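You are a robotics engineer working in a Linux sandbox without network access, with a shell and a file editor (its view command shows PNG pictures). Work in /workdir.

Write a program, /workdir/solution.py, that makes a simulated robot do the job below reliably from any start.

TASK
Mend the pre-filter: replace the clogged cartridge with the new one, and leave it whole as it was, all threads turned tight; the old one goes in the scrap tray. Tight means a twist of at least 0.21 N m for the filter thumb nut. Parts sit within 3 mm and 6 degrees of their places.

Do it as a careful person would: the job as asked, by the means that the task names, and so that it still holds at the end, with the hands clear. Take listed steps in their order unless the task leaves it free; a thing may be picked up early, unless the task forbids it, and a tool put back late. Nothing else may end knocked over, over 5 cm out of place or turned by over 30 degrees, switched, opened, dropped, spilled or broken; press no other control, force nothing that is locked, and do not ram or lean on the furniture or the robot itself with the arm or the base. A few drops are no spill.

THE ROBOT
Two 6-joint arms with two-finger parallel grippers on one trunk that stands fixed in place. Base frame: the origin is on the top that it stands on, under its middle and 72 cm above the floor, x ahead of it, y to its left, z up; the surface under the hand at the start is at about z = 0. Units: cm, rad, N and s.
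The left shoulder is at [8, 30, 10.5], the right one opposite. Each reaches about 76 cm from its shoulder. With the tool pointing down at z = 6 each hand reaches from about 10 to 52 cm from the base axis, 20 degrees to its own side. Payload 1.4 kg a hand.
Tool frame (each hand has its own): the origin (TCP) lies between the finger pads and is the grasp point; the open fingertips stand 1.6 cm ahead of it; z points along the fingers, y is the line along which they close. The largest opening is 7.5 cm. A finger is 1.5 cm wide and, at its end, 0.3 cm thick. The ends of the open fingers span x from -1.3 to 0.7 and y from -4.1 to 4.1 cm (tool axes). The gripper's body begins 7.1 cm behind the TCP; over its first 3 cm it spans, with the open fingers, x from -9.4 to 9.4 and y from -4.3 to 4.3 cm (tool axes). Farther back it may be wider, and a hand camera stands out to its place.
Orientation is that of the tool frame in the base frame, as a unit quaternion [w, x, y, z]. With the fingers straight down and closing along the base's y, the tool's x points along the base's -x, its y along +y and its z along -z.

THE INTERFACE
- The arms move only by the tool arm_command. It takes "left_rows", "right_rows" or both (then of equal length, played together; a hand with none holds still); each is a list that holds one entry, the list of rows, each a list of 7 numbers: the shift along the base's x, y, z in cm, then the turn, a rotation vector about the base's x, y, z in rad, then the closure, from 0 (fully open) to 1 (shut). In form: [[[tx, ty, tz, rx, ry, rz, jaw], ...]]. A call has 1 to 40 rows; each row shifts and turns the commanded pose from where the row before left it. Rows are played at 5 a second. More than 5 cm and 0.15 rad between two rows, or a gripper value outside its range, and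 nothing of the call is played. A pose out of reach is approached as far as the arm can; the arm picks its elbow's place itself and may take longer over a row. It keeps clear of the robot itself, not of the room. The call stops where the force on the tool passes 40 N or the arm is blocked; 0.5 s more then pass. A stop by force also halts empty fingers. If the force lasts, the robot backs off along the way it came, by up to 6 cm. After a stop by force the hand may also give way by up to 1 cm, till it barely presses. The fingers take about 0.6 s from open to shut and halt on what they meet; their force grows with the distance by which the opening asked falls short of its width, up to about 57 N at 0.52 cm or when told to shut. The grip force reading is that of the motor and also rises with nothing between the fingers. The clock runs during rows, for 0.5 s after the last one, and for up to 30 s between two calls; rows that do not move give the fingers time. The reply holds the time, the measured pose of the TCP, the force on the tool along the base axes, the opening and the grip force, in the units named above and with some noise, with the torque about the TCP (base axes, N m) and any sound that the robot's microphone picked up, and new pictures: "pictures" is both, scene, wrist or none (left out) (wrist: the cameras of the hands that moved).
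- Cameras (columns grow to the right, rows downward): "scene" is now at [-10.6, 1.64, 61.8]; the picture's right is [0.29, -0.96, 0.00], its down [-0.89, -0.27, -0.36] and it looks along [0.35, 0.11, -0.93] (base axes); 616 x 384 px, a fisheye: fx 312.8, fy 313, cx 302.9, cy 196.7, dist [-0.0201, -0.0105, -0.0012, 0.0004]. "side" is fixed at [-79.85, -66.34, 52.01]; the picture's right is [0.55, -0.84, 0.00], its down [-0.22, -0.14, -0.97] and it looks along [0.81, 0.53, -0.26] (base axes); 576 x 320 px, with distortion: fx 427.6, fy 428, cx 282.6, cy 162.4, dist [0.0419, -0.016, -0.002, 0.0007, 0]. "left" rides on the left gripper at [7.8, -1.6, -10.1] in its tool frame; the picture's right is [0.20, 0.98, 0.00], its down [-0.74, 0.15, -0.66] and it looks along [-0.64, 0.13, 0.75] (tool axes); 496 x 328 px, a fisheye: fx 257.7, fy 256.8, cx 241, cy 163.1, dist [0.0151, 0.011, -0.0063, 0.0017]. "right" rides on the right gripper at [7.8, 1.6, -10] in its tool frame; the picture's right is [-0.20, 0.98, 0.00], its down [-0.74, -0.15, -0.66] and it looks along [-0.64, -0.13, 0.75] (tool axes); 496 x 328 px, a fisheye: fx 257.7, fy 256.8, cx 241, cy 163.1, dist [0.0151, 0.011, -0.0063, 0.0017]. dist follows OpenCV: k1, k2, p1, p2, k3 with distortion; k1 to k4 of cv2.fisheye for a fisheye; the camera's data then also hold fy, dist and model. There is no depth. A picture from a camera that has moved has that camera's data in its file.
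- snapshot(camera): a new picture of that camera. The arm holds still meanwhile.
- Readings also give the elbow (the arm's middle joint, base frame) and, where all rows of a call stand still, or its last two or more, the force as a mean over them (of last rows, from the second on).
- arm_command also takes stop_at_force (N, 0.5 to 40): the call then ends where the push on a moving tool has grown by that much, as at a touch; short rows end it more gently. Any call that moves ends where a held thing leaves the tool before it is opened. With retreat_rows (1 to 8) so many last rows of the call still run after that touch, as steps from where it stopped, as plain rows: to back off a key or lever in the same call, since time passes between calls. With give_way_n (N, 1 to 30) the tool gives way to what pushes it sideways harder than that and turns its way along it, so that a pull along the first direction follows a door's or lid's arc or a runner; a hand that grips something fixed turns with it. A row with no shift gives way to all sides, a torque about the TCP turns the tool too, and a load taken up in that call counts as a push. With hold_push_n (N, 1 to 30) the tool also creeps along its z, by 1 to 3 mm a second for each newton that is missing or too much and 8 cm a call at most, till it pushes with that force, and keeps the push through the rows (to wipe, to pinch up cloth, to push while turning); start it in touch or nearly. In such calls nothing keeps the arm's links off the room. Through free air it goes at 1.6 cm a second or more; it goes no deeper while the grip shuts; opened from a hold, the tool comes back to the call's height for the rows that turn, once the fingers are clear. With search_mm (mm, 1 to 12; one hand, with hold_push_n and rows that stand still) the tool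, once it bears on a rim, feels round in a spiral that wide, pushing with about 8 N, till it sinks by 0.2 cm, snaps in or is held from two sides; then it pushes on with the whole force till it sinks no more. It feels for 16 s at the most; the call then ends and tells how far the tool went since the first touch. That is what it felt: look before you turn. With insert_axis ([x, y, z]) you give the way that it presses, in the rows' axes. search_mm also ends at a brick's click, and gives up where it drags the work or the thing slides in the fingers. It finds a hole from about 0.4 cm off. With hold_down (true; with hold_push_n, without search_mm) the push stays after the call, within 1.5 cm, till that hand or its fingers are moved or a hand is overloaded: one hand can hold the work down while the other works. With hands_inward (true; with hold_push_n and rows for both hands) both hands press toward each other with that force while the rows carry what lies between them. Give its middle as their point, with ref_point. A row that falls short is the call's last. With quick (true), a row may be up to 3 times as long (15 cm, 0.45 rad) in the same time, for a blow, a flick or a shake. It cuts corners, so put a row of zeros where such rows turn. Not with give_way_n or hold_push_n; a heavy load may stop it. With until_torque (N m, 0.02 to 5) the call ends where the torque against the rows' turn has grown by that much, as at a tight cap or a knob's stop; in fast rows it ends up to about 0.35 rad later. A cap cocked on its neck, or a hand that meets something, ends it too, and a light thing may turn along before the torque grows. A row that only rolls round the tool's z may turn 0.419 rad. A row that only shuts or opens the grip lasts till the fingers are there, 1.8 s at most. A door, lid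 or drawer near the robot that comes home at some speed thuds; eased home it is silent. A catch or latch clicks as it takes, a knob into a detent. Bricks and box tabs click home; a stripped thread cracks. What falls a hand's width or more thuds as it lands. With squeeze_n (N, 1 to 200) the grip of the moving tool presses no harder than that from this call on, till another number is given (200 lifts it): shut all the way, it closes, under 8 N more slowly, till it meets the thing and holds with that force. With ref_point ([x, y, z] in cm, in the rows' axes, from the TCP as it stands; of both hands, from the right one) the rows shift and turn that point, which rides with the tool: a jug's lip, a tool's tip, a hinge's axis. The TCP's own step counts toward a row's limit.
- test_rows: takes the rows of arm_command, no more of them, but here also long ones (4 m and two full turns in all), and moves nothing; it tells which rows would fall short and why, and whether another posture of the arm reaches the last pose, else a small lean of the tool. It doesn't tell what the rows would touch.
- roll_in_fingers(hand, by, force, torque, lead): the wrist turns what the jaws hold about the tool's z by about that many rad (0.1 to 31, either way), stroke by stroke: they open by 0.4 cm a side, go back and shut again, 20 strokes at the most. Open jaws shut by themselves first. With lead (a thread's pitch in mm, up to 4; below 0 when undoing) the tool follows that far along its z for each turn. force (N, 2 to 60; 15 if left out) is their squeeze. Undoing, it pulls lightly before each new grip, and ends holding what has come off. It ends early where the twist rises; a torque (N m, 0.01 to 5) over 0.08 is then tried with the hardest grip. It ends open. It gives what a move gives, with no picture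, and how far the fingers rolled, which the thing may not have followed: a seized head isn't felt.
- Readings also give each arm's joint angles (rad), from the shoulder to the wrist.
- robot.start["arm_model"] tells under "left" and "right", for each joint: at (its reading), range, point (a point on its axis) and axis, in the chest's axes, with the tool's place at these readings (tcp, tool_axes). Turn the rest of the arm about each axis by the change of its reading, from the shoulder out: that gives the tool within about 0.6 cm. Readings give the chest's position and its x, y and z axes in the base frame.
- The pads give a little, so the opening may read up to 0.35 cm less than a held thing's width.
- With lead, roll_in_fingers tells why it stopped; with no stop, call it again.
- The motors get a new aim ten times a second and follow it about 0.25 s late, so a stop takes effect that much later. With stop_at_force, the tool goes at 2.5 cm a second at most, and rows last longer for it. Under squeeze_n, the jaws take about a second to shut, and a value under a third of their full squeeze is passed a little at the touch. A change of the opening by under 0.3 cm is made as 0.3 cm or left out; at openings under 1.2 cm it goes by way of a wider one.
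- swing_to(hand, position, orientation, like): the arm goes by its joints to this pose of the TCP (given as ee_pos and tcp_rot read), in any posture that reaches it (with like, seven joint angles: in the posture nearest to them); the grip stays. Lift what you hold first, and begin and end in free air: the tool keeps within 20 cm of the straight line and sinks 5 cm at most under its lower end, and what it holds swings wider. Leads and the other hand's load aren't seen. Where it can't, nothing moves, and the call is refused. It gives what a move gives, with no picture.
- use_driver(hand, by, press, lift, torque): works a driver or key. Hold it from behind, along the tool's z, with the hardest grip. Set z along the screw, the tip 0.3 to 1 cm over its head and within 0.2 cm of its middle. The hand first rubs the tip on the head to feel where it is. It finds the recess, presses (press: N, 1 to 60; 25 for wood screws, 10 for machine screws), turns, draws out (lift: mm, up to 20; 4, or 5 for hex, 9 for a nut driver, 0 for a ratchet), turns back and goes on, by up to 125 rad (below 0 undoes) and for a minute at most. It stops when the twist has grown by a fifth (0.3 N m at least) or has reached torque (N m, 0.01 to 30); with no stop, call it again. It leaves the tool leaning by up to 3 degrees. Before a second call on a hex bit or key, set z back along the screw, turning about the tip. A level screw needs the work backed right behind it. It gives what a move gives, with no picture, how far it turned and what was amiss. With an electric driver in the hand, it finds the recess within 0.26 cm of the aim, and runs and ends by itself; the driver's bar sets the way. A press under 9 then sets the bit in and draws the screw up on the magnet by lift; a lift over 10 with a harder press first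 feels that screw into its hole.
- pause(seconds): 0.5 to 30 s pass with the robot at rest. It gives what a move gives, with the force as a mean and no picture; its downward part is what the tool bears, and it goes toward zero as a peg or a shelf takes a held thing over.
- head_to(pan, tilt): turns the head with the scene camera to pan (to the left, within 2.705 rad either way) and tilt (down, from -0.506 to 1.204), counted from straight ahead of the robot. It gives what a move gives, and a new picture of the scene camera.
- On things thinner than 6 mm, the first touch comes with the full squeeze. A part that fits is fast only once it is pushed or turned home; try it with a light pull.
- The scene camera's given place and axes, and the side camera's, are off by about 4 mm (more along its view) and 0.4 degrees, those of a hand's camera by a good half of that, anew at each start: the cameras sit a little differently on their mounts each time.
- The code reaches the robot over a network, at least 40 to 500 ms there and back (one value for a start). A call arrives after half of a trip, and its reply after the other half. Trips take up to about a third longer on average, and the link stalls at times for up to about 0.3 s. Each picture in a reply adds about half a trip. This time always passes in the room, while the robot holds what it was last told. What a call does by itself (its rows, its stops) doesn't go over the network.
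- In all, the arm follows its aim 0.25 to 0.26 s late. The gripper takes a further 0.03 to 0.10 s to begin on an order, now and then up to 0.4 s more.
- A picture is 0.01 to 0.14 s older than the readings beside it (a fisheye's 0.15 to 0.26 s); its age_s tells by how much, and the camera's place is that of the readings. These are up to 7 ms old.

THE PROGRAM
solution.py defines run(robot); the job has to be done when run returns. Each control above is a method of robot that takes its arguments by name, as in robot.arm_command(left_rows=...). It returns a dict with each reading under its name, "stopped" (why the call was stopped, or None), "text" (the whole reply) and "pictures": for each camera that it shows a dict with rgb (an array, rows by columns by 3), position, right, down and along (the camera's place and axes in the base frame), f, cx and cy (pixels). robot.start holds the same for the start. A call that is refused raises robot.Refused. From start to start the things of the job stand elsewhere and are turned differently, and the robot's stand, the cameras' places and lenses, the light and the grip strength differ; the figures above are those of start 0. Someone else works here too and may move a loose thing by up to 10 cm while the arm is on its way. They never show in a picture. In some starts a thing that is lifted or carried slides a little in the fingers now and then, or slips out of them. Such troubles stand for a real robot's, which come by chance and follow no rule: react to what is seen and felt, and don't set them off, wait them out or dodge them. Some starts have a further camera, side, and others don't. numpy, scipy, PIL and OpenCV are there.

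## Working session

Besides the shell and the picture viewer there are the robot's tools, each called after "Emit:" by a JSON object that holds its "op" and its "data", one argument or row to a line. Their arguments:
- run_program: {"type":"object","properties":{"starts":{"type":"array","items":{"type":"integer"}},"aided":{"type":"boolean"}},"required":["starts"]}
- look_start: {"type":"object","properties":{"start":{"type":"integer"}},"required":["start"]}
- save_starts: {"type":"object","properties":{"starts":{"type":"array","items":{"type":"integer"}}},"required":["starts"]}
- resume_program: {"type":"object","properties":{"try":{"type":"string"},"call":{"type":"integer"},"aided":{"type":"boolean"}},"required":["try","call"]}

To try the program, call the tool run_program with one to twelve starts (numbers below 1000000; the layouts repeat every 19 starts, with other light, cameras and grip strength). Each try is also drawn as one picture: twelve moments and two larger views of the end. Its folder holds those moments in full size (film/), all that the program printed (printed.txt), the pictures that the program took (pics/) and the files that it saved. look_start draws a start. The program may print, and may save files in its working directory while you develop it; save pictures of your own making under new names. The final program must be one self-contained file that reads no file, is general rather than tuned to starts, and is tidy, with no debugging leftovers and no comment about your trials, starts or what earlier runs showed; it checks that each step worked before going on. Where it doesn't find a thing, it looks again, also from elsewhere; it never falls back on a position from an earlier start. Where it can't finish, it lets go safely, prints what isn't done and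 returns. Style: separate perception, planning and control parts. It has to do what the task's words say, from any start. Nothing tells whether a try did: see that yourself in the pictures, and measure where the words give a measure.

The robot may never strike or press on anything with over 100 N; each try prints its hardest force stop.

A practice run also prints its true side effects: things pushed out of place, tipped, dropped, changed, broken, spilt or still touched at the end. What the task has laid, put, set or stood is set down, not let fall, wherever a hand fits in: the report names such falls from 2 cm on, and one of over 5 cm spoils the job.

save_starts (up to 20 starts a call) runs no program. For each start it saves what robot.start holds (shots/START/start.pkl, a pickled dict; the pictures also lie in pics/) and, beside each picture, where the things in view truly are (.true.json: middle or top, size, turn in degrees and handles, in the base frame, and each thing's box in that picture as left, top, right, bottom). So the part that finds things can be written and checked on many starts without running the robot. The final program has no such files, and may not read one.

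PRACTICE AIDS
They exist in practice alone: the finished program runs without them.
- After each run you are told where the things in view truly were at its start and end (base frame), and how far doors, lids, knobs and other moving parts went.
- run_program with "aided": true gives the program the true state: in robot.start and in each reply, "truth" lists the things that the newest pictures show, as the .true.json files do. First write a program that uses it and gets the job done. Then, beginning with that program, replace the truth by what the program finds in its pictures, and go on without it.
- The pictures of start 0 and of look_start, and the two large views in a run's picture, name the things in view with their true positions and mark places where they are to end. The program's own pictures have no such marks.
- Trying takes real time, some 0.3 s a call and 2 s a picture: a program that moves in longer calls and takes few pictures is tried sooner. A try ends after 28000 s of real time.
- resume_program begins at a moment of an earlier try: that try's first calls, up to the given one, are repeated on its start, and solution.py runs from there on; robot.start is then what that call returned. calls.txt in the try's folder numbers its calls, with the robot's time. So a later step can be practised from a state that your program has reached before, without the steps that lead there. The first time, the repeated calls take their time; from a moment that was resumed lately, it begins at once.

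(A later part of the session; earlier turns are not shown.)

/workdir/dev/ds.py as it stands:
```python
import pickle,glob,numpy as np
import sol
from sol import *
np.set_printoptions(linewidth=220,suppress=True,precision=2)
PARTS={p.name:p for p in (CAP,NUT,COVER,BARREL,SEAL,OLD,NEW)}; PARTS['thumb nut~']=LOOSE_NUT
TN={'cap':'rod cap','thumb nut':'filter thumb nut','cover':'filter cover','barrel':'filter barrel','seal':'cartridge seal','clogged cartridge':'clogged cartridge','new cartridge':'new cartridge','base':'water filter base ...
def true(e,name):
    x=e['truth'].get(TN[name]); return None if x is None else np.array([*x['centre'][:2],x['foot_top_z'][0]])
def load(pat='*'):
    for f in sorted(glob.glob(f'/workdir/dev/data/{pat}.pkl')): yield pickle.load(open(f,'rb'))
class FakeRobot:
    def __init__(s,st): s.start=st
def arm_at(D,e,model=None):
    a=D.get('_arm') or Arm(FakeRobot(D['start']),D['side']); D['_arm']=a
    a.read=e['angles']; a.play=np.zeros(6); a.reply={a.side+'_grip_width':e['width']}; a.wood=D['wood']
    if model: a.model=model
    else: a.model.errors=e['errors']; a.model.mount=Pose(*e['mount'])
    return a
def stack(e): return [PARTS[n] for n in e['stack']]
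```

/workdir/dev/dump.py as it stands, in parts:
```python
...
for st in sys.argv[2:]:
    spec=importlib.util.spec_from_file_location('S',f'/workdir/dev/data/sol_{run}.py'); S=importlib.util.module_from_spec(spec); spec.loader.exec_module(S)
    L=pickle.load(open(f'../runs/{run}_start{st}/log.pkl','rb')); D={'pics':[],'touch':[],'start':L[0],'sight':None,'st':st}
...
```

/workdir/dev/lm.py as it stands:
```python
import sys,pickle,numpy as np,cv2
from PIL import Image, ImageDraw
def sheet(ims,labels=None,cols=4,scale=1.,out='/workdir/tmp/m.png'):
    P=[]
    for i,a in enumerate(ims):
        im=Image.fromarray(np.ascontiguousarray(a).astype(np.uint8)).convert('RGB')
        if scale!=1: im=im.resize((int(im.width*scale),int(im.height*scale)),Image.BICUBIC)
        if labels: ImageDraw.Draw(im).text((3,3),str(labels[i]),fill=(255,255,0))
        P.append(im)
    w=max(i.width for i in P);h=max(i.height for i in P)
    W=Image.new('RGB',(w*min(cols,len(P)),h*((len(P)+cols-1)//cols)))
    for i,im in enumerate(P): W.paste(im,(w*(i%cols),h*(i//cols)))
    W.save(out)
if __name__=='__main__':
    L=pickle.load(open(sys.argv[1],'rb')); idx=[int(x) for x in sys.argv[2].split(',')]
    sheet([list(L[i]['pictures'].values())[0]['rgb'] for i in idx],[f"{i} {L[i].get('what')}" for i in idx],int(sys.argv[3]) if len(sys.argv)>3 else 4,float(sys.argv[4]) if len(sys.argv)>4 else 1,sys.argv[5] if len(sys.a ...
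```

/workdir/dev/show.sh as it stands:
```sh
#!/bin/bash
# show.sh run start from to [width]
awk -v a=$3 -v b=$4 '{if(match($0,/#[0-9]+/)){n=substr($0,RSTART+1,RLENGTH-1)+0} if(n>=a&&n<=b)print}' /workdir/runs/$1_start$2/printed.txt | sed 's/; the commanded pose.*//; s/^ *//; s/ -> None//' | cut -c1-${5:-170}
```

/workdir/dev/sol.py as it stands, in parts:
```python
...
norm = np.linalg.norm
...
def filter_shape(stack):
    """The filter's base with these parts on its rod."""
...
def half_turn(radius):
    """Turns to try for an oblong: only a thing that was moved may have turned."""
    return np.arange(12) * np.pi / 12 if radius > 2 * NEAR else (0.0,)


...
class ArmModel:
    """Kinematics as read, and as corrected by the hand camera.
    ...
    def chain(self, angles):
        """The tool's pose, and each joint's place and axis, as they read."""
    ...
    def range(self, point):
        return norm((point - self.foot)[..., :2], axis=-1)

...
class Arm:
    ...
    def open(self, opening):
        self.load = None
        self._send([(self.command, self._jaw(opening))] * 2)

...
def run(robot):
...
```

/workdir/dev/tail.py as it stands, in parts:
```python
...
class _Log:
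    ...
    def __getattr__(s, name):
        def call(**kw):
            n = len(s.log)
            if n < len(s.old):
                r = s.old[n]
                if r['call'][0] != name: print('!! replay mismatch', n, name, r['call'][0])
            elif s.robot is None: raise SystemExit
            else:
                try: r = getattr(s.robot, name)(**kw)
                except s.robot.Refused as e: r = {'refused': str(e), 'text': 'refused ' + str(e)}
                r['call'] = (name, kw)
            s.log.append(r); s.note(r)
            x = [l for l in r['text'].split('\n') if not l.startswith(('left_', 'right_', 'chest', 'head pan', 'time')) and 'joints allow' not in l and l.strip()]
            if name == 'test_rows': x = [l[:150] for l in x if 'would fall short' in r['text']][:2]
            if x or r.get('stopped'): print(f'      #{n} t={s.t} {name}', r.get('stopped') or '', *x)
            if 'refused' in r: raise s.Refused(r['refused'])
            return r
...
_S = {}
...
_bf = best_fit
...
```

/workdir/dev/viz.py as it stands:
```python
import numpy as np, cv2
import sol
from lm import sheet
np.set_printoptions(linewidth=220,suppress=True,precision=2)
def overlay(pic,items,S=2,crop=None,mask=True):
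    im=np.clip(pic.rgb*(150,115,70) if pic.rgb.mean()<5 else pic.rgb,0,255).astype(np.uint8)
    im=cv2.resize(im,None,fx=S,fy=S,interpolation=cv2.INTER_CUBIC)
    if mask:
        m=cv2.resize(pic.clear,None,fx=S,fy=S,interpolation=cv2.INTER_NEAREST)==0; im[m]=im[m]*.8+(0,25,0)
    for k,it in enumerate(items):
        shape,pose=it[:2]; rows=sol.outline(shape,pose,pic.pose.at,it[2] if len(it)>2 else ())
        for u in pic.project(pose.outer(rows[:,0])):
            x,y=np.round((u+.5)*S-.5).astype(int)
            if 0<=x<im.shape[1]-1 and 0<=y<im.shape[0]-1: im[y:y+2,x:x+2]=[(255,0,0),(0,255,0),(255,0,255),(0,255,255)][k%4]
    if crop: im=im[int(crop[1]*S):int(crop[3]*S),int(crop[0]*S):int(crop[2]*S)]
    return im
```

```bash
cd /workdir; dev/show.sh 015 34 222 296 170 | head -80; echo; dev/show.sh 015 23 195 272 170 | head -60
```

```text
#224 fit r2.5 d [ 0.83 -1.03 -0.8 ] s0.98 n41
#224 t=500.0 locate_scrap_tray  [ 22.44 -25.16  -0.8 ] vs truth(rel) [  6.4  -11.13  -8.04] mm tilt 0
#225 t=500.0 test_rows  right hand would fall short: row 22, 24, 25, 26 (row 22: the arm would meet the robot's body; short by 0.6 cm and 0.0 rad; no clear posture reache
#232 t=515.7 feel [ 21.01 -25.58   7.2 ] -3.60 0.40 -> True moved [  5.02  -1.4  -13.75] F [1.6, -1.1, 4.6] w 3.44
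#235 t=520.8 release  [] [ 21.61 -25.78   0.63]
#238 fit r2.5 d [-1.3   1.38 -0.48] s0.87 n63
#238 t=526.6 locate_scrap_tray  [ 21.15 -23.78  -1.28] vs truth(rel) [ -6.59   2.65 -12.8 ] mm tilt 0
== #239 t=526.6 mount new cartridge
#241 fit r2.5 d [0.13 0.54 0.15] s0.75 n92
#241 t=536.8 locate_part new cartridge [20.07 25.55  0.65] vs truth(rel) [-3.3   1.94  1.48] mm tilt 0
grip new cartridge pitch 0.55 turn 0.00 from [20.07 25.55  0.65] to [16.9  -8.15  3.  ]
#253 t=551.6 settle [20.07 25.55  5.45] 0.12 err [-0.71 -1.09  1.07]
#254 t=554.2 shut 30.00 w 3.4
#255 t=557.0 pick new cartridge ([16.9  -8.15  3.  ] 10.90) [2.45 0.01 4.25] w 3.4
#258 fit r2.5 d [ 0.08 -0.06  0.06] s0.74 n93
#258 t=564.9 locate_filter  [16.93 -8.18  0.  ] true [17.  -8.5  0. ]
#261 t=570.0 feel [16.87 -8.29 18.8 ] -0.10 1.00 -> False moved [-1.72 -0.41  4.76] F [0.7, 0.5, 1.5] w 3.4
#262 peck level -5.1 off [0.03 2.96] drift [ 0.08 -0.36] F [2.8, 1.8, 2.2] w 3.4
held fit d [ 0.77 -0.3  -0.17] s0.35 n119
#264 t=576.4 measure_grasp 0.03 [ 2.13 -0.03  3.87] w 3.4 vs truth(rel) [-0.73  1.63  5.09] mm tilt 0
#265 peck level -1.5 off [0.49 0.08] drift [ 0.15 -0.22] F [0.8, 0.7, 1.6] w 3.4
#266 peck level -3.5 off [ 0.43 -0.41] drift [ 1.58 -0.4 ] F [1.3, 1.7, 1.7] w 3.4
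#267 t=585.1 feel [16.8  -8.47 17.16] -10.25 1.20 -> True moved [ 0.76  1.64 -7.25] F [1.6, 1.2, 2.3] w 3.4
#269 t=588.7 feel [16.65 -8.33 16.84] -9.93 1.20 -> True moved [ 0.78  0.08 -6.35] F [1.8, 1.4, 1.7] w 3.4
#271 t=592.6 feel [16.82 -8.67 16.6 ] -9.69 1.20 -> True moved [ 0.06  2.82 -5.  ] F [1.3, 2.3, 1.4] w 3.4
#273 t=596.3 feel [16.92 -8.31 16.5 ] -9.60 1.20 -> True moved [-0.64  0.15 -7.77] F [1.9, 0.7, 0.8] w 3.4
#282 t=613.9 feel [16.6  -8.5  16.13] -9.22 1.20 -> True moved [  1.65   5.01 -82.42] F [-1.1, -1.6, 9.6] w 3.38
#284 t=617.5 feel [16.97 -8.58  8.28] -1.38 1.20 -> True moved [-0.68  3.94 -1.92] F [-0.6, 2.0, 1.1] w 3.38
#286 t=620.9 feel [16.75 -8.28  8.49] -1.59 1.20 -> True moved [ 0.93  1.88 -4.68] F [1.6, 0.5, 1.9] w 3.38
#288 t=624.2 feel [16.71 -8.65  8.42] -1.51 1.20 -> True moved [ 0.85  4.44 -1.96] F [-0.2, 1.0, 3.0] w 3.38
#291 t=629.5 feel [16.99 -8.4   8.63] -1.72 1.20 -> True moved [-0.47  3.53 -7.38] F [-1.5, -1.5, 9.4] w 3.38
#294 t=635.1 feel [16.62 -8.39  8.29] -1.38 1.20 -> True moved [ 2.49  4.19 -3.96] F [0.2, 0.0, 8.2] w 3.38
!! #294 t=635.1 TROUBLE the new cartridge does not reach its seat
== #295 t=635.1 recover 

#195 t=347.4 feel [ 0.18 60.39  3.54] -3.60 0.40 -> True moved [ -0.96   2.44 -13.92] F [0.6, 2.0, 7.1] w 3.51
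#198 t=350.9 release  ['clo'] [ 0.07 60.68  0.21]
== #199 t=350.9 discard 
#201 fit r2.5 d [ 0.02 -0.02 -0.06] s0.69 n139
#201 t=358.0 locate_filter  [24.23 31.75  0.  ] true [24.  31.3  0. ]
grip clogged cartridge pitch 0.25 turn 0.00 from [24.23 31.75  3.  ] to [ 9.47 51.3   0.4 ]
#207 t=364.0 settle [24.23 31.75  8.2 ] 0.12 err [-0.91 -0.37 -0.39]
#208 t=365.8 shut 30.00 w 3.39
#209 t=369.7 pick clogged cartridge ([ 9.47 51.3   0.4 ] 3.00) [1.29 0.01 5.07] w 3.39
#212 fit r2.5 d [-0.01  0.4   0.27] s0.90 n49
#212 t=375.9 locate_scrap_tray  [ 9.3  50.71  0.27] vs truth(rel) [-4.34  2.6   2.74] mm tilt 0
#219 t=386.1 feel [ 9.06 49.21  7.23] -3.60 0.40 -> True moved [ -1.76   0.77 -15.35] F [-0.3, 0.1, 11.1] w 3.39
#222 t=389.6 release  [] [ 8.87 49.27  0.46]
#225 fit r2.5 d [ 0.03 -2.23 -0.01] s0.86 n66
#225 t=393.2 locate_scrap_tray  [ 9.33 48.48  0.26] vs truth(rel) [ -4.06 -19.74   2.65] mm tilt 0
== #226 t=393.2 mount new cartridge
#228 fit r2.5 d [0.67 0.07 0.4 ] s0.75 n110
#228 t=401.0 locate_part new cartridge [12.44  6.1   0.9 ] vs truth(rel) [ 1.06 -1.55  3.96] mm tilt 0
grip new cartridge pitch 0.20 turn 0.00 from [12.44  6.1   0.9 ] to [24.23 31.75  3.  ]
#236 t=408.6 settle [12.44  6.1   5.7 ] 0.12 err [-2.28 -0.35 -0.05]
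#237 t=410.6 shut 30.00 w 3.36
#238 t=412.8 pick new cartridge ([24.23 31.75  3.  ] 10.90) [ 1.13 -0.01  4.69] w 3.33
#241 fit r2.5 d [ 0.21  0.06 -0.17] s0.80 n94
#241 t=419.4 locate_filter  [24.31 31.8   0.  ] true [24.  31.3  0. ]
#244 t=422.9 feel [24.46 31.82 18.72] -0.10 1.00 -> False moved [ 0.45 -1.16 -0.76] F [1.7, -0.7, 1.7] w 3.33
#245 peck level 1.5 off [3.16 4.44] drift [1.01 0.72] F [0.3, 1.1, 9.8] w 3.3
held fit d [ 3.14 -0.04 -0.14] s0.72 n110
#247 t=428.2 measure_grasp 0.03 [ 0.86 -0.01  4.91] w 3.3 vs truth(rel) [-0.35 -0.14  2.35] mm tilt 5
#248 peck level 0.1 off [-0.57 -0.86] drift [-0.94 -0.14] F [1.6, 1.7, 6.9] w 3.3
#249 peck level -6.1 off [ 0.3  -1.39] drift [ 0.1  -1.32] F [2.1, 2.1, 1.7] w 3.3
#251 t=437.1 feel [24.35 31.79 17.47] -9.99 1.20 -> True moved [ -0.97  -1.24 -13.56] F [1.0, 0.8, 8.6] w 3.3
#253 t=440.3 feel [24.2  31.92 16.51] -9.03 1.20 -> True moved [ 0.69 -0.39 -4.12] F [1.4, -0.7, 7.4] w 3.3
#255 t=443.2 feel [24.36 31.59 16.5 ] -9.02 1.20 -> True moved [-0.17 -0.17 -3.91] F [1.8, 0.8, 7.6] w 3.3
#257 t=446.0 feel [24.47 31.94 16.51] -9.03 1.20 -> True moved [-1.42 -0.85 -4.15] F [1.6, -0.4, 8.5] w 3.3
#259 t=449.1 feel [24.15 31.75 16.5 ] -9.01 1.20 -> True moved [ 0.98 -0.72 -3.79] F [1.4, 1.6, 8.1] w 3.3
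#261 t=452.1 feel [24.51 31.68 16.52] -9.03 1.20 -> True moved [-1.55 -0.96 -4.12] F [0.3, 1.6, 8.5] w 3.3
#263 t=455.0 feel [24.29 31.98 16.5 ] -9.02 1.20 -> True moved [-0.22 -2.2  -3.93] F [0.8, -0.8, 7.8] w 3.3
#265 t=457.9 feel [24.25 31.61 16.51] -9.03 1.20 -> True moved [ 0.85 -0.28 -4.12] F [0.8, 1.9, 8.1] w 3.3
#268 t=462.1 feel [24.53 31.85 16.5 ] -9.02 1.20 -> True moved [ -1.94  -1.22 -16.89] F [1.2, -0.8, 5.9] w 3.3
#270 t=465.1 feel [24.16 31.86 15.21] -7.73 1.20 -> True moved [ 1.24 -1.24 -7.07] F [1.3, -0.4, 4.0] w 3.3
!! #270 t=465.1 TROUBLE the new cartridge does not reach its seat
== #271 t=465.1 recover 
```

```bash
cd /workdir; dev/show.sh 015 20 380 530 190 | grep -v test_rows | head -90
```

```text
#383 t=697.1 feel [ 19.92 -17.73  20.18] -9.70 1.00 -> False moved [ -0.     0.56 -96.49] F [1.6, 1.0, 1.0] w 5.35
#384 peck level 0.6 off [0.51 2.94] drift [ 0.45 -0.43] F [0.1, -0.9, 13.2] w 5.35
#386 peck level 0.4 off [0.5  0.36] drift [0.99 0.11] F [-0.3, -1.7, 11.2] w 5.35
#387 peck level 0.3 off [-0.06 -0.54] drift [ 1.2  -0.43] F [-0.2, -0.4, 11.9] w 5.35
#388 peck level -6.5 off [-2.39  0.37] drift [ 0.68 -0.02] F [1.3, -0.5, 2.6] w 5.35
#389 t=711.9 feel [ 19.71 -17.83   9.19] -0.35 1.20 -> True moved [ 0.5   0.58 -0.36] F [0.3, -0.5, 7.8] w 5.35
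#389 t=711.9 slide_down  rest -1.8 off [-1.83 -1.11]
#392 t=715.7 release  ['new', 'sea', 'bar'] [ 20.11 -39.19   0.75]
== #393 t=715.7 mount cover
#395 fit r2.5 d [-0.01  0.08 -0.01] s0.94 n72
#395 t=724.4 locate_part cover [  1.09 -55.59   0.24] vs truth(rel) [-2.04 -8.54  2.43] mm tilt 0
grip cover pitch 0.10 turn 0.00 from [  1.09 -55.59   0.24] to [ 19.9  -17.74   9.6 ]
#403 t=732.4 settle [  1.09 -55.59   2.79] 0.12 err [ 1.76 -0.46  0.75]
#404 t=734.2 shut 30.00 w 5.66
#405 t=736.5 pick cover ([ 19.9  -17.74   9.6 ] 4.30) [ 0.35 -0.    2.66] w 5.66
#408 fit r2.5 d [ 0.07 -0.2   0.06] s0.51 n132
#408 fit r12.0 d [ 0.07 -0.2   0.06] s0.51 n132
#411 fit r12.0 d [ 0.04  0.02 -0.06] s0.54 n109
#414 fit r12.0 d [ 0.18 -0.06  0.17] s0.57 n106
#417 fit r2.5 d [-0.14 -0.26  0.08] s0.50 n134
#417 fit r12.0 d [-0.14 -0.26  0.08] s0.50 n134
#420 fit r12.0 d [-0.03  0.   -0.04] s0.53 n108
#423 fit r12.0 d [ 0.12 -0.1   0.19] s0.59 n106
#426 fit r2.5 d [-0.18 -0.28  0.06] s0.51 n135
#426 fit r12.0 d [-0.18 -0.28  0.06] s0.51 n135
#429 fit r12.0 d [-0.1  -0.04 -0.03] s0.53 n108
#432 fit r12.0 d [ 0.04 -0.12  0.19] s0.59 n105
#435 fit r2.5 d [-0.14 -0.28  0.08] s0.52 n134
#435 fit r12.0 d [-0.14 -0.28  0.08] s0.52 n134
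#438 fit r12.0 d [-0.01 -0.09 -0.04] s0.56 n108
!! #438 t=819.9 TROUBLE the filter was not found
== #439 t=819.9 recover 
#440 t=822.9 snapshot  taken
#448 t=840.6 feel [  1.11 -55.6    4.28] -3.60 0.40 -> True moved [  3.35  -1.05 -14.01] F [-0.6, -0.8, 7.8] w 5.66
#451 t=844.1 release  ['new', 'sea', 'bar'] [  1.45 -55.63   0.2 ]
#451 t=844.1 recover  ['new', 'sea', 'bar'] {'cap': array([ 21.95, -53.11,   0.08]), 'thu': array([ 11.4 , -55.65,   0.16]), 'clo': array([ 20.11, -39.19,   0.75]), 'cov': array([  1.45, -55
== #452 t=844.1 mount cover
#454 fit r2.5 d [ 0.13 -0.05  0.05] s0.94 n72
#454 t=848.9 locate_part cover [  1.58 -55.69   0.25] vs truth(rel) [-2.18 -8.5   2.48] mm tilt 0
grip cover pitch 0.10 turn 0.00 from [  1.58 -55.69   0.25] to [ 19.9  -17.74   9.6 ]
#462 t=856.9 settle [  1.58 -55.69   2.8 ] 0.12 err [ 2.87  0.56 -0.61]
#463 t=859.0 shut 30.00 w 5.66
#464 t=861.4 pick cover ([ 19.9  -17.74   9.6 ] 4.30) [0.15 0.01 2.49] w 5.66
#467 fit r2.5 d [ 0.07 -0.2   0.05] s0.52 n133
#467 fit r12.0 d [ 0.07 -0.2   0.05] s0.52 n133
#470 fit r12.0 d [ 0.01 -0.13  0.03] s0.54 n116
#473 fit r12.0 d [ 0.15 -0.04  0.1 ] s0.59 n109
#476 fit r2.5 d [-0.13 -0.28  0.05] s0.51 n136
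#476 fit r12.0 d [-0.13 -0.28  0.05] s0.51 n136
#479 fit r12.0 d [-0.08 -0.13 -0.03] s0.55 n115
#482 fit r2.5 d [-0.01 -0.18  0.09] s0.52 n138
#482 fit r12.0 d [-0.01 -0.18  0.09] s0.52 n138
#485 fit r12.0 d [ 0.04 -0.04 -0.04] s0.55 n117
#488 fit r2.5 d [-0.02 -0.23  0.07] s0.54 n137
#488 fit r12.0 d [-0.02 -0.23  0.07] s0.54 n137
#491 fit r12.0 d [ 0.06 -0.03 -0.07] s0.55 n117
#494 fit r12.0 d [ 0.19 -0.05  0.08] s0.59 n109
!! #494 t=937.4 TROUBLE the filter was not found
== #495 t=937.4 recover 
#496 t=940.3 snapshot  taken
#504 t=958.6 feel [  1.14 -55.43   4.09] -3.60 0.40 -> True moved [  3.35  -2.39 -13.66] F [-0.5, -1.6, 8.4] w 5.66
#507 t=962.0 release  ['new', 'sea', 'bar'] [  1.44 -55.78   0.23]
#507 t=962.0 recover  ['new', 'sea', 'bar'] {'cap': array([ 21.95, -53.11,   0.08]), 'thu': array([ 11.4 , -55.65,   0.16]), 'clo': array([ 20.11, -39.19,   0.75]), 'cov': array([  1.44, -55
== #508 t=962.0 mount cover
#510 fit r2.5 d [ 0.13 -0.01 -0.02] s0.92 n72
#510 t=966.9 locate_part cover [  1.57 -55.79   0.21] vs truth(rel) [-2.3  -8.52  2.13] mm tilt 0
grip cover pitch 0.10 turn 0.00 from [  1.57 -55.79   0.21] to [ 19.9  -17.74   9.6 ]
#518 t=974.8 settle [  1.57 -55.79   2.76] 0.12 err [ 2.54  0.78 -1.57]
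#519 t=976.7 shut 30.00 w 5.66
#520 t=979.0 pick cover ([ 19.9  -17.74   9.6 ] 4.30) [ 0.12 -0.01  2.39] w 5.66
#522 t=982.0 arm_command stopped in row 6 (right hand): the held thing left the tool
!! #523 t=982.8 TROUBLE the part slipped out of the fingers
== #524 t=982.8 recover 
#525 t=985.3 recover  ['new', 'sea', 'bar'] {'cap': array([ 21.95, -53.11,   0.08]), 'thu': array([ 11.4 , -55.65,   0.16]), 'clo': array([ 20.11, -39.19,   0.75]), 'cov': array([  2.44, -55
== #526 t=985.3 mount cover
#528 fit r2.5 d [0. 0. 0.] s0.00 n0
#528 fit r12.0 d [0. 0. 0.] s0.00 n0
```

```bash
cd /workdir/dev; cat > rp.py <<'E'
"""Replay a log with the solution that made it; hook(S) may wrap things."""
import pickle,sys,io,contextlib,importlib.util,numpy as np
def replay(run,st,hook=None,upto=None,show=False):
    spec=importlib.util.spec_from_file_location('S',f'/workdir/dev/data/sol_{run}.py'); S=importlib.util.module_from_spec(spec); spec.loader.exec_module(S)
    L=pickle.load(open(f'/workdir/runs/{run}_start{st}/log.pkl','rb'))
    if hook: hook(S)
    out=io.StringIO()
    with contextlib.redirect_stdout(out):
        try: S.run(None,old=L[:upto])
        except SystemExit: pass
    if 'mismatch' in out.getvalue(): print('MISMATCH')
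    if 'Traceback' in out.getvalue(): print(out.getvalue()[-1500:])
    return S,L
def idx(S): return len(S._S['R'].log)-1
E
cat > q2.py <<'E'
from rp import *
import viz, sol
from lm import sheet
got=[]
def hook(S):
    f=S.see_filter
    def g(picture,stack,guess,radius,blockers=()):
        if idx(S) in (408,414) and not any(x[0]==idx(S) for x in got):
            fit=S._bf(picture,S.filter_shape(stack),guess,radius,S.STANDING,blockers,S.half_turn(radius))
            got.append((idx(S),picture,S.filter_shape(stack),fit,blockers))
        return f(picture,stack,guess,radius,blockers)
    S.see_filter=g
S,L=replay('015',20,hook,416)
ims=[]
for i,p,sh,fit,b in got:
    ims+= [viz.overlay(p,[],mask=False,S=1.5),viz.overlay(p,[(sh,fit.pose,b)],S=1.5)]
sheet(ims,cols=2)
E
time python q2.py
```

```text
real	0m22.346s
user	0m22.964s
sys	0m1.152s
```

View /workdir/tmp/m.png

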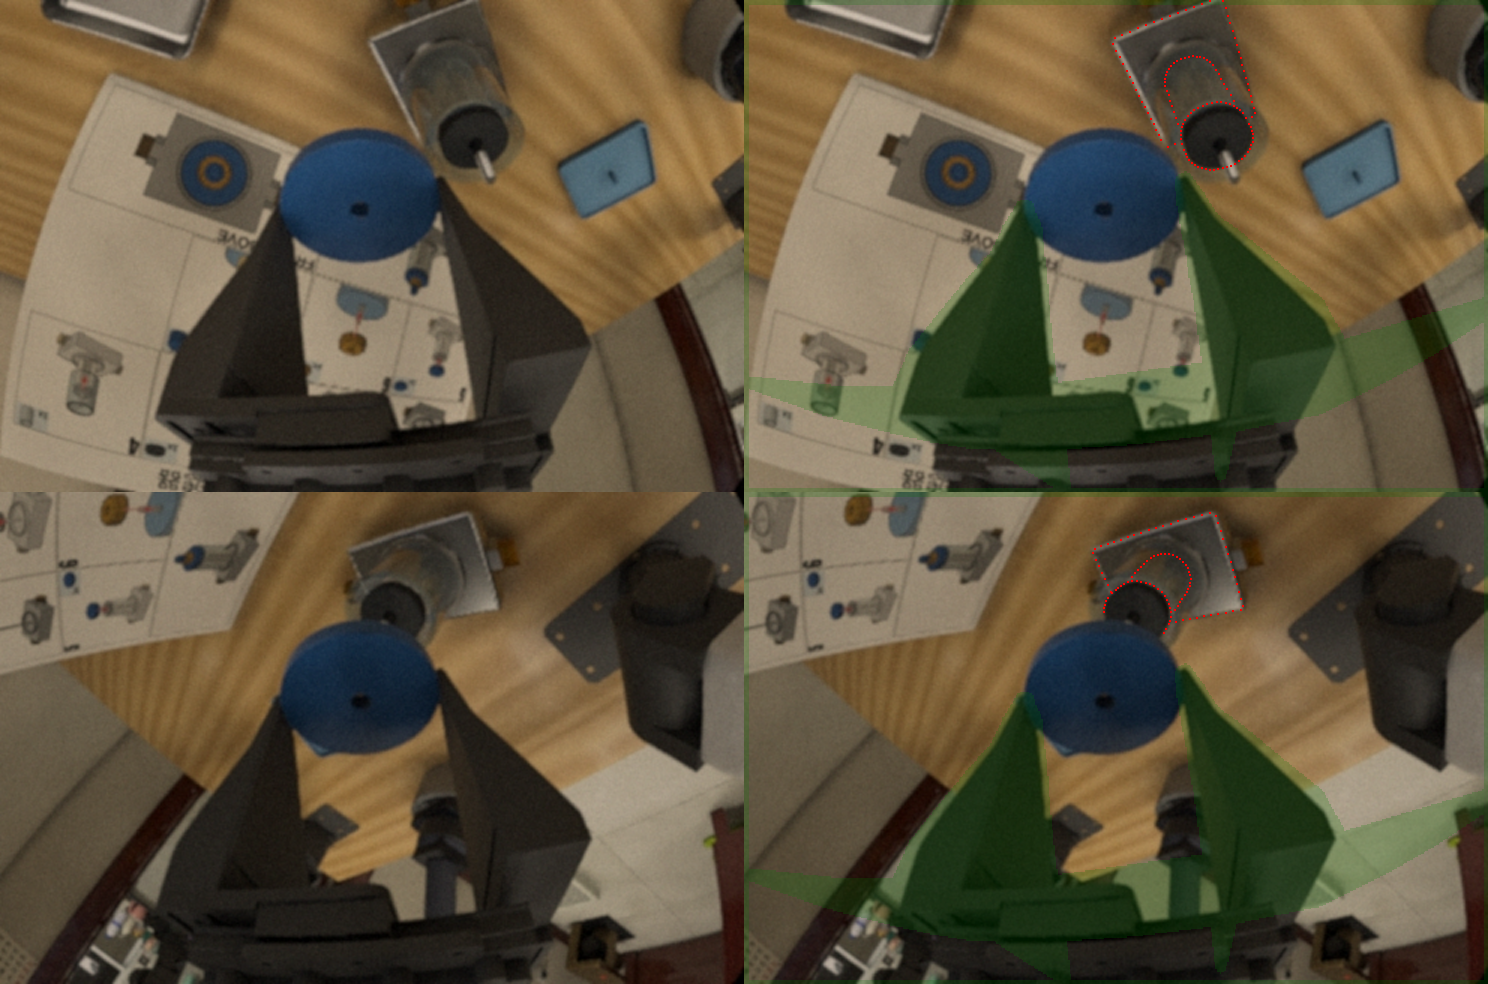

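```bash
cd /workdir/dev; ls ../shots | tr '\n' ' '; cat > q3.py <<'E'
import pickle,glob,numpy as np,re
for d in sorted(glob.glob('../runs/01[3-9]_start*')):
    try: L=pickle.load(open(d+'/log.pkl','rb'))
    except Exception as e: continue
    last={}; ev=[]
    for i,r in enumerate(L):
        for t in r.get('truth') or []:
            if 'centre' not in t: continue
            n=t['name']; c=np.array(t['centre'])
            if n in last and np.linalg.norm(c-last[n])>0.6 and n in('water filter base','scrap tray','blue cartridge tray','water filter leaflet'): ev.append((i,n,(c-last[n]).round(1).tolist()))
            last[n]=c
        if 'left the tool' in (r.get('stopped') or '') : ev.append((i,'LEFT',r['time'],r['stopped'][:18]))
    print(d[8:],len(L),ev)
E
python q3.py; cat r1.py
```

```text
0 1 10 11 12 13 14 15 16 17 18 2 3 4 5 6 7 8 9 013_start0 229 []
013_start1 10 []
013_start6 20 []
014_start19 325 []
014_start20 147 []
014_start23 371 []
014_start24 556 []
014_start25 369 []
014_start26 513 [(209, 'water filter leaflet', [2.1, -1.5, 0.0])]
014_start28 15 []
014_start29 15 []
014_start30 179 [(154, 'water filter base', [11.8, 5.5, -2.8])]
014_start34 169 []
014_start35 130 [(126, 'LEFT', 251.0, 'stopped in row 6 (')]
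014_start37 512 []
015_start20 547 [(522, 'LEFT', 982.0, 'stopped in row 6 (')]
015_start23 599 []
015_start25 450 []
015_start26 554 [(210, 'water filter leaflet', [0.8, -0.7, 0.0]), (220, 'water filter leaflet', [-0.1, 1.6, 0.0])]
015_start28 540 [(133, 'LEFT', 271.4, 'stopped in row 8 (')]
015_start29 156 [(109, 'LEFT', 230.4, 'stopped in row 8 ('), (123, 'LEFT', 250.5, 'stopped in row 9 ('), (137, 'LEFT', 271.5, 'stopped in row 10 '), (151, 'LEFT', 292.6, 'stopped in row 9 (')]
015_start30 231 []
015_start34 350 []
015_start35 532 [(114, 'LEFT', 239.9, 'stopped in row 1 ('), (131, 'LEFT', 264.3, 'stopped in row 8 (')]
import pickle,numpy as np
from ds import *
L=pickle.load(open('../runs/015_start35/log.pkl','rb'))
for r in L[111:118]: print(r['call'][0],r.get('left_grip_width'),r.get('left_grip_force'),r.get('left_ee_pos'))
del L
L=pickle.load(open('../runs/015_start20/log.pkl','rb'))
for r in L[519:525]: print(r['call'][0],r.get('right_grip_width'),r.get('right_grip_force'),r.get('right_ee_pos'),r.get('time'))
print(np.round(L[522]['call'][1]['right_rows'][0][:8],2).tolist())
M=ArmModel(L[0],'left'); print(M.limits.T)
for p in (0,.2,.35,.55,.75,.85,.95):
    print(p,[max([r for r in range(20,75) if reachable(M,[Pose(M.foot+np.array([r,0,z]),tool_axes(0,p))])],default=0) for z in (5.6,8.6,14,20)])
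```

```bash
cd /workdir/dev; cat > r2.py <<'E'
import pickle,glob,json,numpy as np,sol
from sol import *
np.set_printoptions(linewidth=220,suppress=True,precision=1)
st=pickle.load(open('../shots/0/start.pkl','rb'))
M={s:ArmModel(st,s) for s in('left','right')}
m=M['left']
for e in np.arange(0.0,0.7,0.05):
    a=m.rest.copy(); a[2]=e; t,pl,ax=m.chain(a); print(f'{e:.2f}:{norm(pl[3]-pl[1]):.2f}',end=' ')
print()
for s in range(19):
    T={}
    for f in glob.glob(f'../shots/{s}/**/*.true.json',recursive=True):
        j=json.load(open(f)); j=j if isinstance(j,list) else j.get('things',j)
        for t in j:
            if 'centre' in t: T[t['name']]=np.array(t['centre'])
    b,n,sc=T.get('water filter base'),T.get('new cartridge',T.get('blue cartridge tray')),T.get('scrap tray')
    if b is None or n is None or sc is None: print(s,'missing',list(T)); continue
    print(s,b[:2],n[:2],sc[:2],*[f"{k}: {m.range(b):.1f} {m.range(n):.1f} {m.range(sc):.1f} |" for k,m in M.items()])
E
python r2.py
```

```text
0.00:51.26 0.05:51.40 0.10:51.50 0.15:51.58 0.20:51.62 0.25:51.63 0.30:51.61 0.35:51.55 0.40:51.46 0.45:51.34 0.50:51.19 0.55:51.01 0.60:50.80 0.65:50.55 
0 [14.1  8.5] [19.8 23.6] [ 22.9 -19.2] left: 23.0 15.2 52.0 | right: 39.4 55.4 20.1 |
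1 [ 19.3 -18.1] [18.  4.] [ 20.5 -40. ] left: 49.9 28.6 71.5 | right: 17.8 36.1 17.6 |
2 [17.2  9.6] [20.5 30. ] [ 20.5 -20. ] left: 23.3 14.5 52.0 | right: 41.2 61.7 17.6 |
3 [15.3  9.9] [20.4 29.9] [ 21.6 -19.4] left: 22.1 14.4 51.8 | right: 41.0 61.6 18.9 |
4 [24.  31.3] [12.1  5.8] [ 9.5 50. ] left: 18.0 24.9 20.3 | right: 63.9 36.3 80.1 |
5 [11.4  2.6] [18.2 23.5] [ 20.9 -18.6] left: 27.9 13.8 50.8 | right: 33.1 54.9 18.8 |
6 [ 9.6 14.1] [19.8 29.8] [ 23.  -18.9] left: 16.3 13.8 51.8 | right: 44.3 61.4 20.3 |
7 [18.2 -4.3] [16.5 19.3] [ 21.7 -24.3] left: 36.4 15.0 56.5 | right: 28.5 50.4 16.7 |
8 [15.7 12.7] [20.2 29.4] [ 20.5 -20. ] left: 19.8 14.2 52.0 | right: 43.8 61.1 17.6 |
9 [15.4 13.5] [19.6 39.1] [21.6 -9.1] left: 19.0 16.4 42.1 | right: 44.5 70.4 26.1 |
10 [15.  17.7] [17.8 44. ] [20.5  0. ] left: 15.2 18.3 33.3 | right: 48.5 74.9 33.3 |
11 [18.5  1.8] [19.9 19.7] [ 25.8 -28.5] left: 30.8 17.3 61.7 | right: 34.2 51.6 19.8 |
12 [19.6 11.3] [19.9 30.2] [ 20.5 -20. ] left: 23.1 13.9 52.0 | right: 43.5 61.8 17.6 |
13 [16.   5.7] [18.8 24.6] [ 20.5 -20. ] left: 26.3 13.9 52.0 | right: 37.1 56.1 17.6 |
14 [13.1 10.6] [14.7 40.3] [ 15.5 -10. ] left: 20.6 13.5 41.1 | right: 41.2 70.8 22.1 |
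15 [17.  -8.5] [20.5 25. ] [ 21.9 -24.4] left: 40.0 15.3 56.7 | right: 24.2 56.9 16.9 |
16 [17.3  2.4] [19.7 25.1] [ 23.2 -24.4] left: 29.8 14.5 57.0 | right: 34.3 56.8 18.1 |
17 [18.7  2.7] [20.5 30. ] [ 20.5 -20. ] left: 30.1 14.5 52.0 | right: 35.1 61.7 17.6 |
18 [13.2 10.5] [20.5 30. ] [ 25.5 -21.6] left: 20.8 14.5 55.1 | right: 41.1 61.7 21.2 |
```

```bash
cd /workdir; dev/show.sh 015 26 183 224 150 | grep -v test_rows; cd dev; cat > q4.py <<'E'
import pickle,numpy as np
L=pickle.load(open('../runs/015_start26/log.pkl','rb'))
for i,r in enumerate(L[:260]):
    for t in r.get('truth') or []:
        if t['name']=='water filter leaflet' and (i<12 or 190<i<260): print(i,t.get('centre'),t.get('size'),t.get('turn'),t.get('tilt'))
E
python q4.py
```

```text
#183 t=312.8 pick barrel ([  0.67 -49.26   0.  ] 3.00) [ 1.47 -0.    6.02] w 5.46
#190 t=327.6 feel [  0.68 -49.22   7.8 ] -3.60 0.40 -> True moved [ -0.74  -0.08 -13.99] F [1.2, 1.5, 11.0] w 5.46
#193 t=331.8 release  ['clo', 'sea'] [  0.62 -49.24   0.2 ]
== #194 t=331.8 stow seal
#194 t=331.8 snapshot  taken
#197 fit r2.5 d [-0.02 -0.05 -0.05] s0.72 n142
#197 t=340.6 locate_filter  [18.73 -4.56  0.  ] true [18.2 -4.3  0. ]
grip seal pitch 0.10 turn 0.00 from [18.73 -4.56  9.  ] to [ 35.85 -44.04   0.  ]
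#206 t=347.6 settle [18.73 -4.56 11.05] 0.12 err [-1.33 -0.02 -0.68]
#207 t=350.2 shut 16.00 w 3.44
#208 t=353.0 pick seal ([ 35.85 -44.04   0.  ] 3.00) [ 0.13 -0.    2.03] w 3.44
#215 t=365.5 feel [ 35.79 -44.01   3.63] -3.60 0.40 -> True moved [ -0.75  -0.37 -15.16] F [1.6, 0.1, 6.3] w 3.44
#218 t=368.8 release  ['clo'] [ 35.78 -44.08   0.08]
== #219 t=368.8 discard 
#221 fit r2.5 d [-0.02 -0.03  0.09] s0.62 n143
#221 t=375.8 locate_filter  [18.74 -4.58  0.  ] true [18.2 -4.3  0. ]
grip clogged cartridge pitch 0.25 turn 0.00 from [18.74 -4.58  3.  ] to [ 22.87 -24.2    0.4 ]
0 [42.1, -5.6, 13.3] [42.0, 19.3, 26.5] None 0
1 [42.1, -5.6, 13.3] [42.0, 19.3, 26.5] None 0
2 [42.1, -5.6, 13.3] [42.0, 19.3, 26.5] None 0
3 [42.1, -5.6, 13.3] [42.0, 19.3, 26.5] None 0
4 [42.1, -5.6, 13.3] [42.0, 19.3, 26.5] None 0
5 [42.1, -5.6, 13.3] [42.0, 19.3, 26.5] None 0
6 [42.1, -5.6, 13.3] [42.0, 19.3, 26.5] None 0
7 [42.1, -5.6, 13.3] [42.0, 19.3, 26.5] None 0
11 [42.1, -5.6, 13.3] [42.0, 19.3, 26.5] None 0
196 [42.1, -5.6, 13.3] [42.0, 19.3, 26.5] None 0
197 [42.1, -5.6, 13.3] [42.0, 19.3, 26.5] None 0
198 [42.1, -5.6, 13.3] [42.0, 19.3, 26.5] None 0
199 [42.1, -5.6, 13.3] [42.0, 19.3, 26.5] None 0
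200 [42.1, -5.6, 13.3] [42.0, 19.3, 26.5] None 0
201 [42.1, -5.6, 13.3] [42.0, 19.3, 26.5] None 0
202 [42.1, -5.6, 13.3] [42.0, 19.3, 26.5] None 0
203 [42.1, -5.6, 13.3] [42.0, 19.3, 26.5] None 0
204 [42.1, -5.6, 13.3] [42.0, 19.3, 26.5] None 0
205 [42.1, -5.6, 13.3] [42.0, 19.3, 26.5] None 0
206 [42.1, -5.6, 13.3] [42.0, 19.3, 26.5] None 0
207 [42.1, -5.6, 13.3] [42.0, 19.3, 26.5] None 0
208 [42.1, -5.6, 13.3] [42.0, 19.3, 26.5] None 0
209 [42.1, -5.6, 13.3] [42.0, 19.3, 26.5] None 0
210 [42.9, -6.3, 13.3] [42.0, 19.3, 26.5] None 0
211 [42.9, -6.3, 13.3] [42.0, 19.3, 26.5] None 0
212 [42.9, -6.3, 13.3] [42.0, 19.3, 26.5] None 0
213 [42.9, -6.3, 13.3] [42.0, 19.3, 26.5] None 0
214 [42.9, -6.3, 13.3] [42.0, 19.3, 26.5] None 0
215 [42.9, -6.3, 13.3] [42.0, 19.3, 26.5] None 0
216 [42.9, -6.3, 13.3] [42.0, 19.3, 26.5] None 0
217 [42.9, -6.3, 13.3] [42.0, 19.3, 26.5] None 0
218 [42.9, -6.3, 13.3] [42.0, 19.3, 26.5] None 0
219 [42.9, -6.3, 13.3] [42.0, 19.3, 26.5] None 0
220 [42.8, -4.7, 13.3] [42.0, 19.3, 26.5] None 0
221 [42.8, -4.7, 13.3] [42.0, 19.3, 26.5] None 0
222 [42.8, -4.7, 13.3] [42.0, 19.3, 26.5] None 0
223 [42.8, -4.7, 13.3] [42.0, 19.3, 26.5] None 0
224 [42.8, -4.7, 13.3] [42.0, 19.3, 26.5] None 0
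225 [42.8, -4.7, 13.3] [42.0, 19.3, 26.5] None 0
226 [42.8, -4.7, 13.3] [42.0, 19.3, 26.5] None 0
227 [42.8, -4.7, 13.3] [42.0, 19.3, 26.5] None 0
228 [42.8, -4.7, 13.3] [42.0, 19.3, 26.5] None 0
229 [42.8, -4.7, 13.3] [42.0, 19.3, 26.5] None 0
230 [42.8, -4.7, 13.3] [42.0, 19.3, 26.5] None 0
231 [42.8, -4.7, 13.3] [42.0, 19.3, 26.5] None 0
232 [42.8, -4.7, 13.3] [42.0, 19.3, 26.5] None 0
233 [42.8, -4.7, 13.3] [42.0, 19.3, 26.5] None 0
234 [42.8, -4.7, 13.3] [42.0, 19.3, 26.5] None 0
235 [42.8, -4.7, 13.3] [42.0, 19.3, 26.5] None 0
236 [42.8, -4.7, 13.3] [42.0, 19.3, 26.5] None 0
237 [42.8, -4.7, 13.3] [42.0, 19.3, 26.5] None 0
238 [42.8, -4.7, 13.3] [42.0, 19.3, 26.5] None 0
239 [42.8, -4.7, 13.3] [42.0, 19.3, 26.5] None 0
240 [42.8, -4.7, 13.3] [42.0, 19.3, 26.5] None 0
241 [42.8, -4.7, 13.3] [42.0, 19.3, 26.5] None 0
242 [42.8, -4.7, 13.3] [42.0, 19.3, 26.5] None 0
243 [42.8, -4.7, 13.3] [42.0, 19.3, 26.5] None 0
244 [42.8, -4.7, 13.3] [42.0, 19.3, 26.5] None 0
245 [42.8, -4.7, 13.3] [42.0, 19.3, 26.5] None 0
246 [42.8, -4.7, 13.3] [42.0, 19.3, 26.5] None 0
247 [42.8, -4.7, 13.3] [42.0, 19.3, 26.5] None 0
248 [42.8, -4.7, 13.3] [42.0, 19.3, 26.5] None 0
249 [42.8, -4.7, 13.3] [42.0, 19.3, 26.5] None 0
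250 [42.8, -4.7, 13.3] [42.0, 19.3, 26.5] None 0
251 [42.8, -4.7, 13.3] [42.0, 19.3, 26.5] None 0
252 [42.8, -4.7, 13.3] [42.0, 19.3, 26.5] None 0
253 [42.8, -4.7, 13.3] [42.0, 19.3, 26.5] None 0
254 [42.8, -4.7, 13.3] [42.0, 19.3, 26.5] None 0
255 [42.8, -4.7, 13.3] [42.0, 19.3, 26.5] None 0
256 [42.8, -4.7, 13.3] [42.0, 19.3, 26.5] None 0
257 [42.8, -4.7, 13.3] [42.0, 19.3, 26.5] None 0
258 [42.8, -4.7, 13.3] [42.0, 19.3, 26.5] None 0
259 [42.8, -4.7, 13.3] [42.0, 19.3, 26.5] None 0
```

```bash
cd /workdir/dev; cat > q5.py <<'E'
import pickle,numpy as np,glob,json
from lm import sheet
L=pickle.load(open('../runs/015_start26/log.pkl','rb'))
ims=[r['pictures']['scene']['rgb'] for r in L[:230] if 'scene' in r.get('pictures',{})]
sheet([ims[1],ims[3],ims[-1],L[0]['pictures'].get('side',L[0]['pictures']['scene'])['rgb']],cols=2,scale=1.2)
for s in range(19):
    T={}
    for f in glob.glob(f'../shots/{s}/**/*.true.json',recursive=True):
        j=json.load(open(f)); j=j if isinstance(j,list) else j.get('things',j)
        for t in j:
            if 'centre' in t: T[t['name']]=t
    t=T.get('water filter leaflet'); print(s,t and {k:v for k,v in t.items() if k not in('name','box','px_box')}, [k for k in T if k not in ('water filter base','clogged cartridge','new cartridge','cartridge seal','filter barrel','filter cover','filter thumb nut','rod cap','scrap tray','blue cartridge tray','water filter leaflet')])
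E
python q5.py | cut -c1-260
```

```text
0 {'centre': [45.7, -0.5, 13.3], 'size': [42.0, 19.3, 26.5], 'yaw': -99.0, 'tilt': 0, 'foot_top_z': [0.0, 26.5]} ['flat batteries drawer', 'massager frame', 'toothbrush station base', 'spare pegs drawer', 'odds and ends drawer']
1 {'centre': [41.0, -20.2, 13.3], 'size': [42.0, 19.3, 26.5], 'yaw': -93.0, 'tilt': 0, 'foot_top_z': [0.0, 26.5]} ['odds and ends drawer', 'rubber bands drawer', 'spare batteries drawer']
2 {'centre': [47.5, 0.4, 13.3], 'size': [42.0, 19.3, 26.5], 'yaw': -85.0, 'tilt': 0, 'foot_top_z': [0.0, 26.5]} ['flat batteries drawer', 'massager frame', 'toothbrush station base', 'spare pegs drawer', 'odds and ends drawer']
3 {'centre': [45.0, 0.5, 13.3], 'size': [42.0, 19.3, 26.5], 'yaw': -107.0, 'tilt': 0, 'foot_top_z': [0.0, 26.5]} ['flat batteries drawer', 'spare pegs drawer', 'odds and ends drawer', 'coat buttons drawer', 'spare batteries drawer']
4 None []
5 {'centre': [47.2, 3.0, 13.3], 'size': [42.0, 19.3, 26.5], 'yaw': -99.0, 'tilt': 0, 'foot_top_z': [0.0, 26.5]} ['flat batteries drawer', 'spare pegs drawer', 'coat buttons drawer', 'odds and ends drawer']
6 {'centre': [48.1, -5.1, 13.3], 'size': [42.0, 19.3, 26.5], 'yaw': -92.0, 'tilt': 0, 'foot_top_z': [0.0, 26.5]} ['massager frame', 'flat batteries drawer', 'toothbrush station base', 'coat buttons drawer', 'spare pegs drawer']
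7 {'centre': [42.1, -5.6, 13.3], 'size': [42.0, 19.3, 26.5], 'yaw': -94.0, 'tilt': 0, 'foot_top_z': [0.0, 26.5]} ['flat batteries drawer', 'coat buttons drawer', 'spare pegs drawer', 'odds and ends drawer']
8 {'centre': [44.2, 0.4, 13.3], 'size': [42.0, 19.3, 26.5], 'yaw': -107.0, 'tilt': 0, 'foot_top_z': [0.0, 26.5]} ['flat batteries drawer', 'spare pegs drawer', 'odds and ends drawer', 'coat buttons drawer']
9 {'centre': [48.1, 6.7, 13.3], 'size': [42.0, 19.3, 26.5], 'yaw': -71.0, 'tilt': 0, 'foot_top_z': [0.0, 26.5]} ['massager frame', 'flat batteries drawer', 'spare pegs drawer', 'coat buttons drawer']
10 {'centre': [41.9, 23.2, 13.3], 'size': [42.0, 19.3, 26.5], 'yaw': -81.0, 'tilt': 0, 'foot_top_z': [0.0, 26.5]} ['spare pegs drawer', 'rubber bands drawer', 'flat batteries drawer', 'tap washers drawer', 'odds and ends drawer']
11 {'centre': [49.1, -12.3, 13.3], 'size': [42.0, 19.3, 26.5], 'yaw': -89.0, 'tilt': 0, 'foot_top_z': [0.0, 26.5]} ['odds and ends drawer', 'rubber bands drawer', 'spare batteries drawer', 'flat batteries drawer']
12 {'centre': [41.1, 4.8, 13.3], 'size': [42.0, 19.3, 26.5], 'yaw': -92.0, 'tilt': 0, 'foot_top_z': [0.0, 26.5]} ['odds and ends drawer', 'rechargeable battery', 'spare batteries drawer']
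13 {'centre': [44.1, -0.7, 13.3], 'size': [42.0, 19.3, 26.5], 'yaw': -78.0, 'tilt': 0, 'foot_top_z': [0.0, 26.5]} ['white linen tray', 'flat batteries drawer', 'spare pegs drawer', 'odds and ends drawer', 'coat buttons drawer']
14 {'centre': [42.8, 8.7, 13.3], 'size': [42.0, 19.3, 26.5], 'yaw': -80.0, 'tilt': 0, 'foot_top_z': [0.0, 26.5]} ['flat batteries drawer', 'spare pegs drawer', 'coat buttons drawer', 'tap washers drawer', 'rubber bands drawer']
15 {'centre': [44.8, -5.1, 13.3], 'size': [42.0, 19.3, 26.5], 'yaw': -91.0, 'tilt': 0, 'foot_top_z': [0.0, 26.5]} ['flat batteries drawer', 'coat buttons drawer', 'spare pegs drawer', 'odds and ends drawer', 'tap washers drawer']
16 {'centre': [46.1, -3.3, 13.3], 'size': [42.0, 19.3, 26.5], 'yaw': -78.0, 'tilt': 0, 'foot_top_z': [0.0, 26.5]} ['odds and ends drawer', 'flat batteries drawer', 'spare batteries drawer', 'coat buttons drawer', 'rubber bands drawer']
17 {'centre': [44.6, 1.2, 13.3], 'size': [42.0, 19.3, 26.5], 'yaw': -94.0, 'tilt': 0, 'foot_top_z': [0.0, 26.5]} ['flat batteries drawer', 'odds and ends drawer', 'spare pegs drawer', 'coat buttons drawer', 'rechargeable battery']
18 {'centre': [46.9, -1.1, 13.3], 'size': [42.0, 19.3, 26.5], 'yaw': -87.0, 'tilt': 0, 'foot_top_z': [0.0, 26.5]} ['flat batteries drawer', 'massager frame', 'spare pegs drawer', 'odds and ends drawer']
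```

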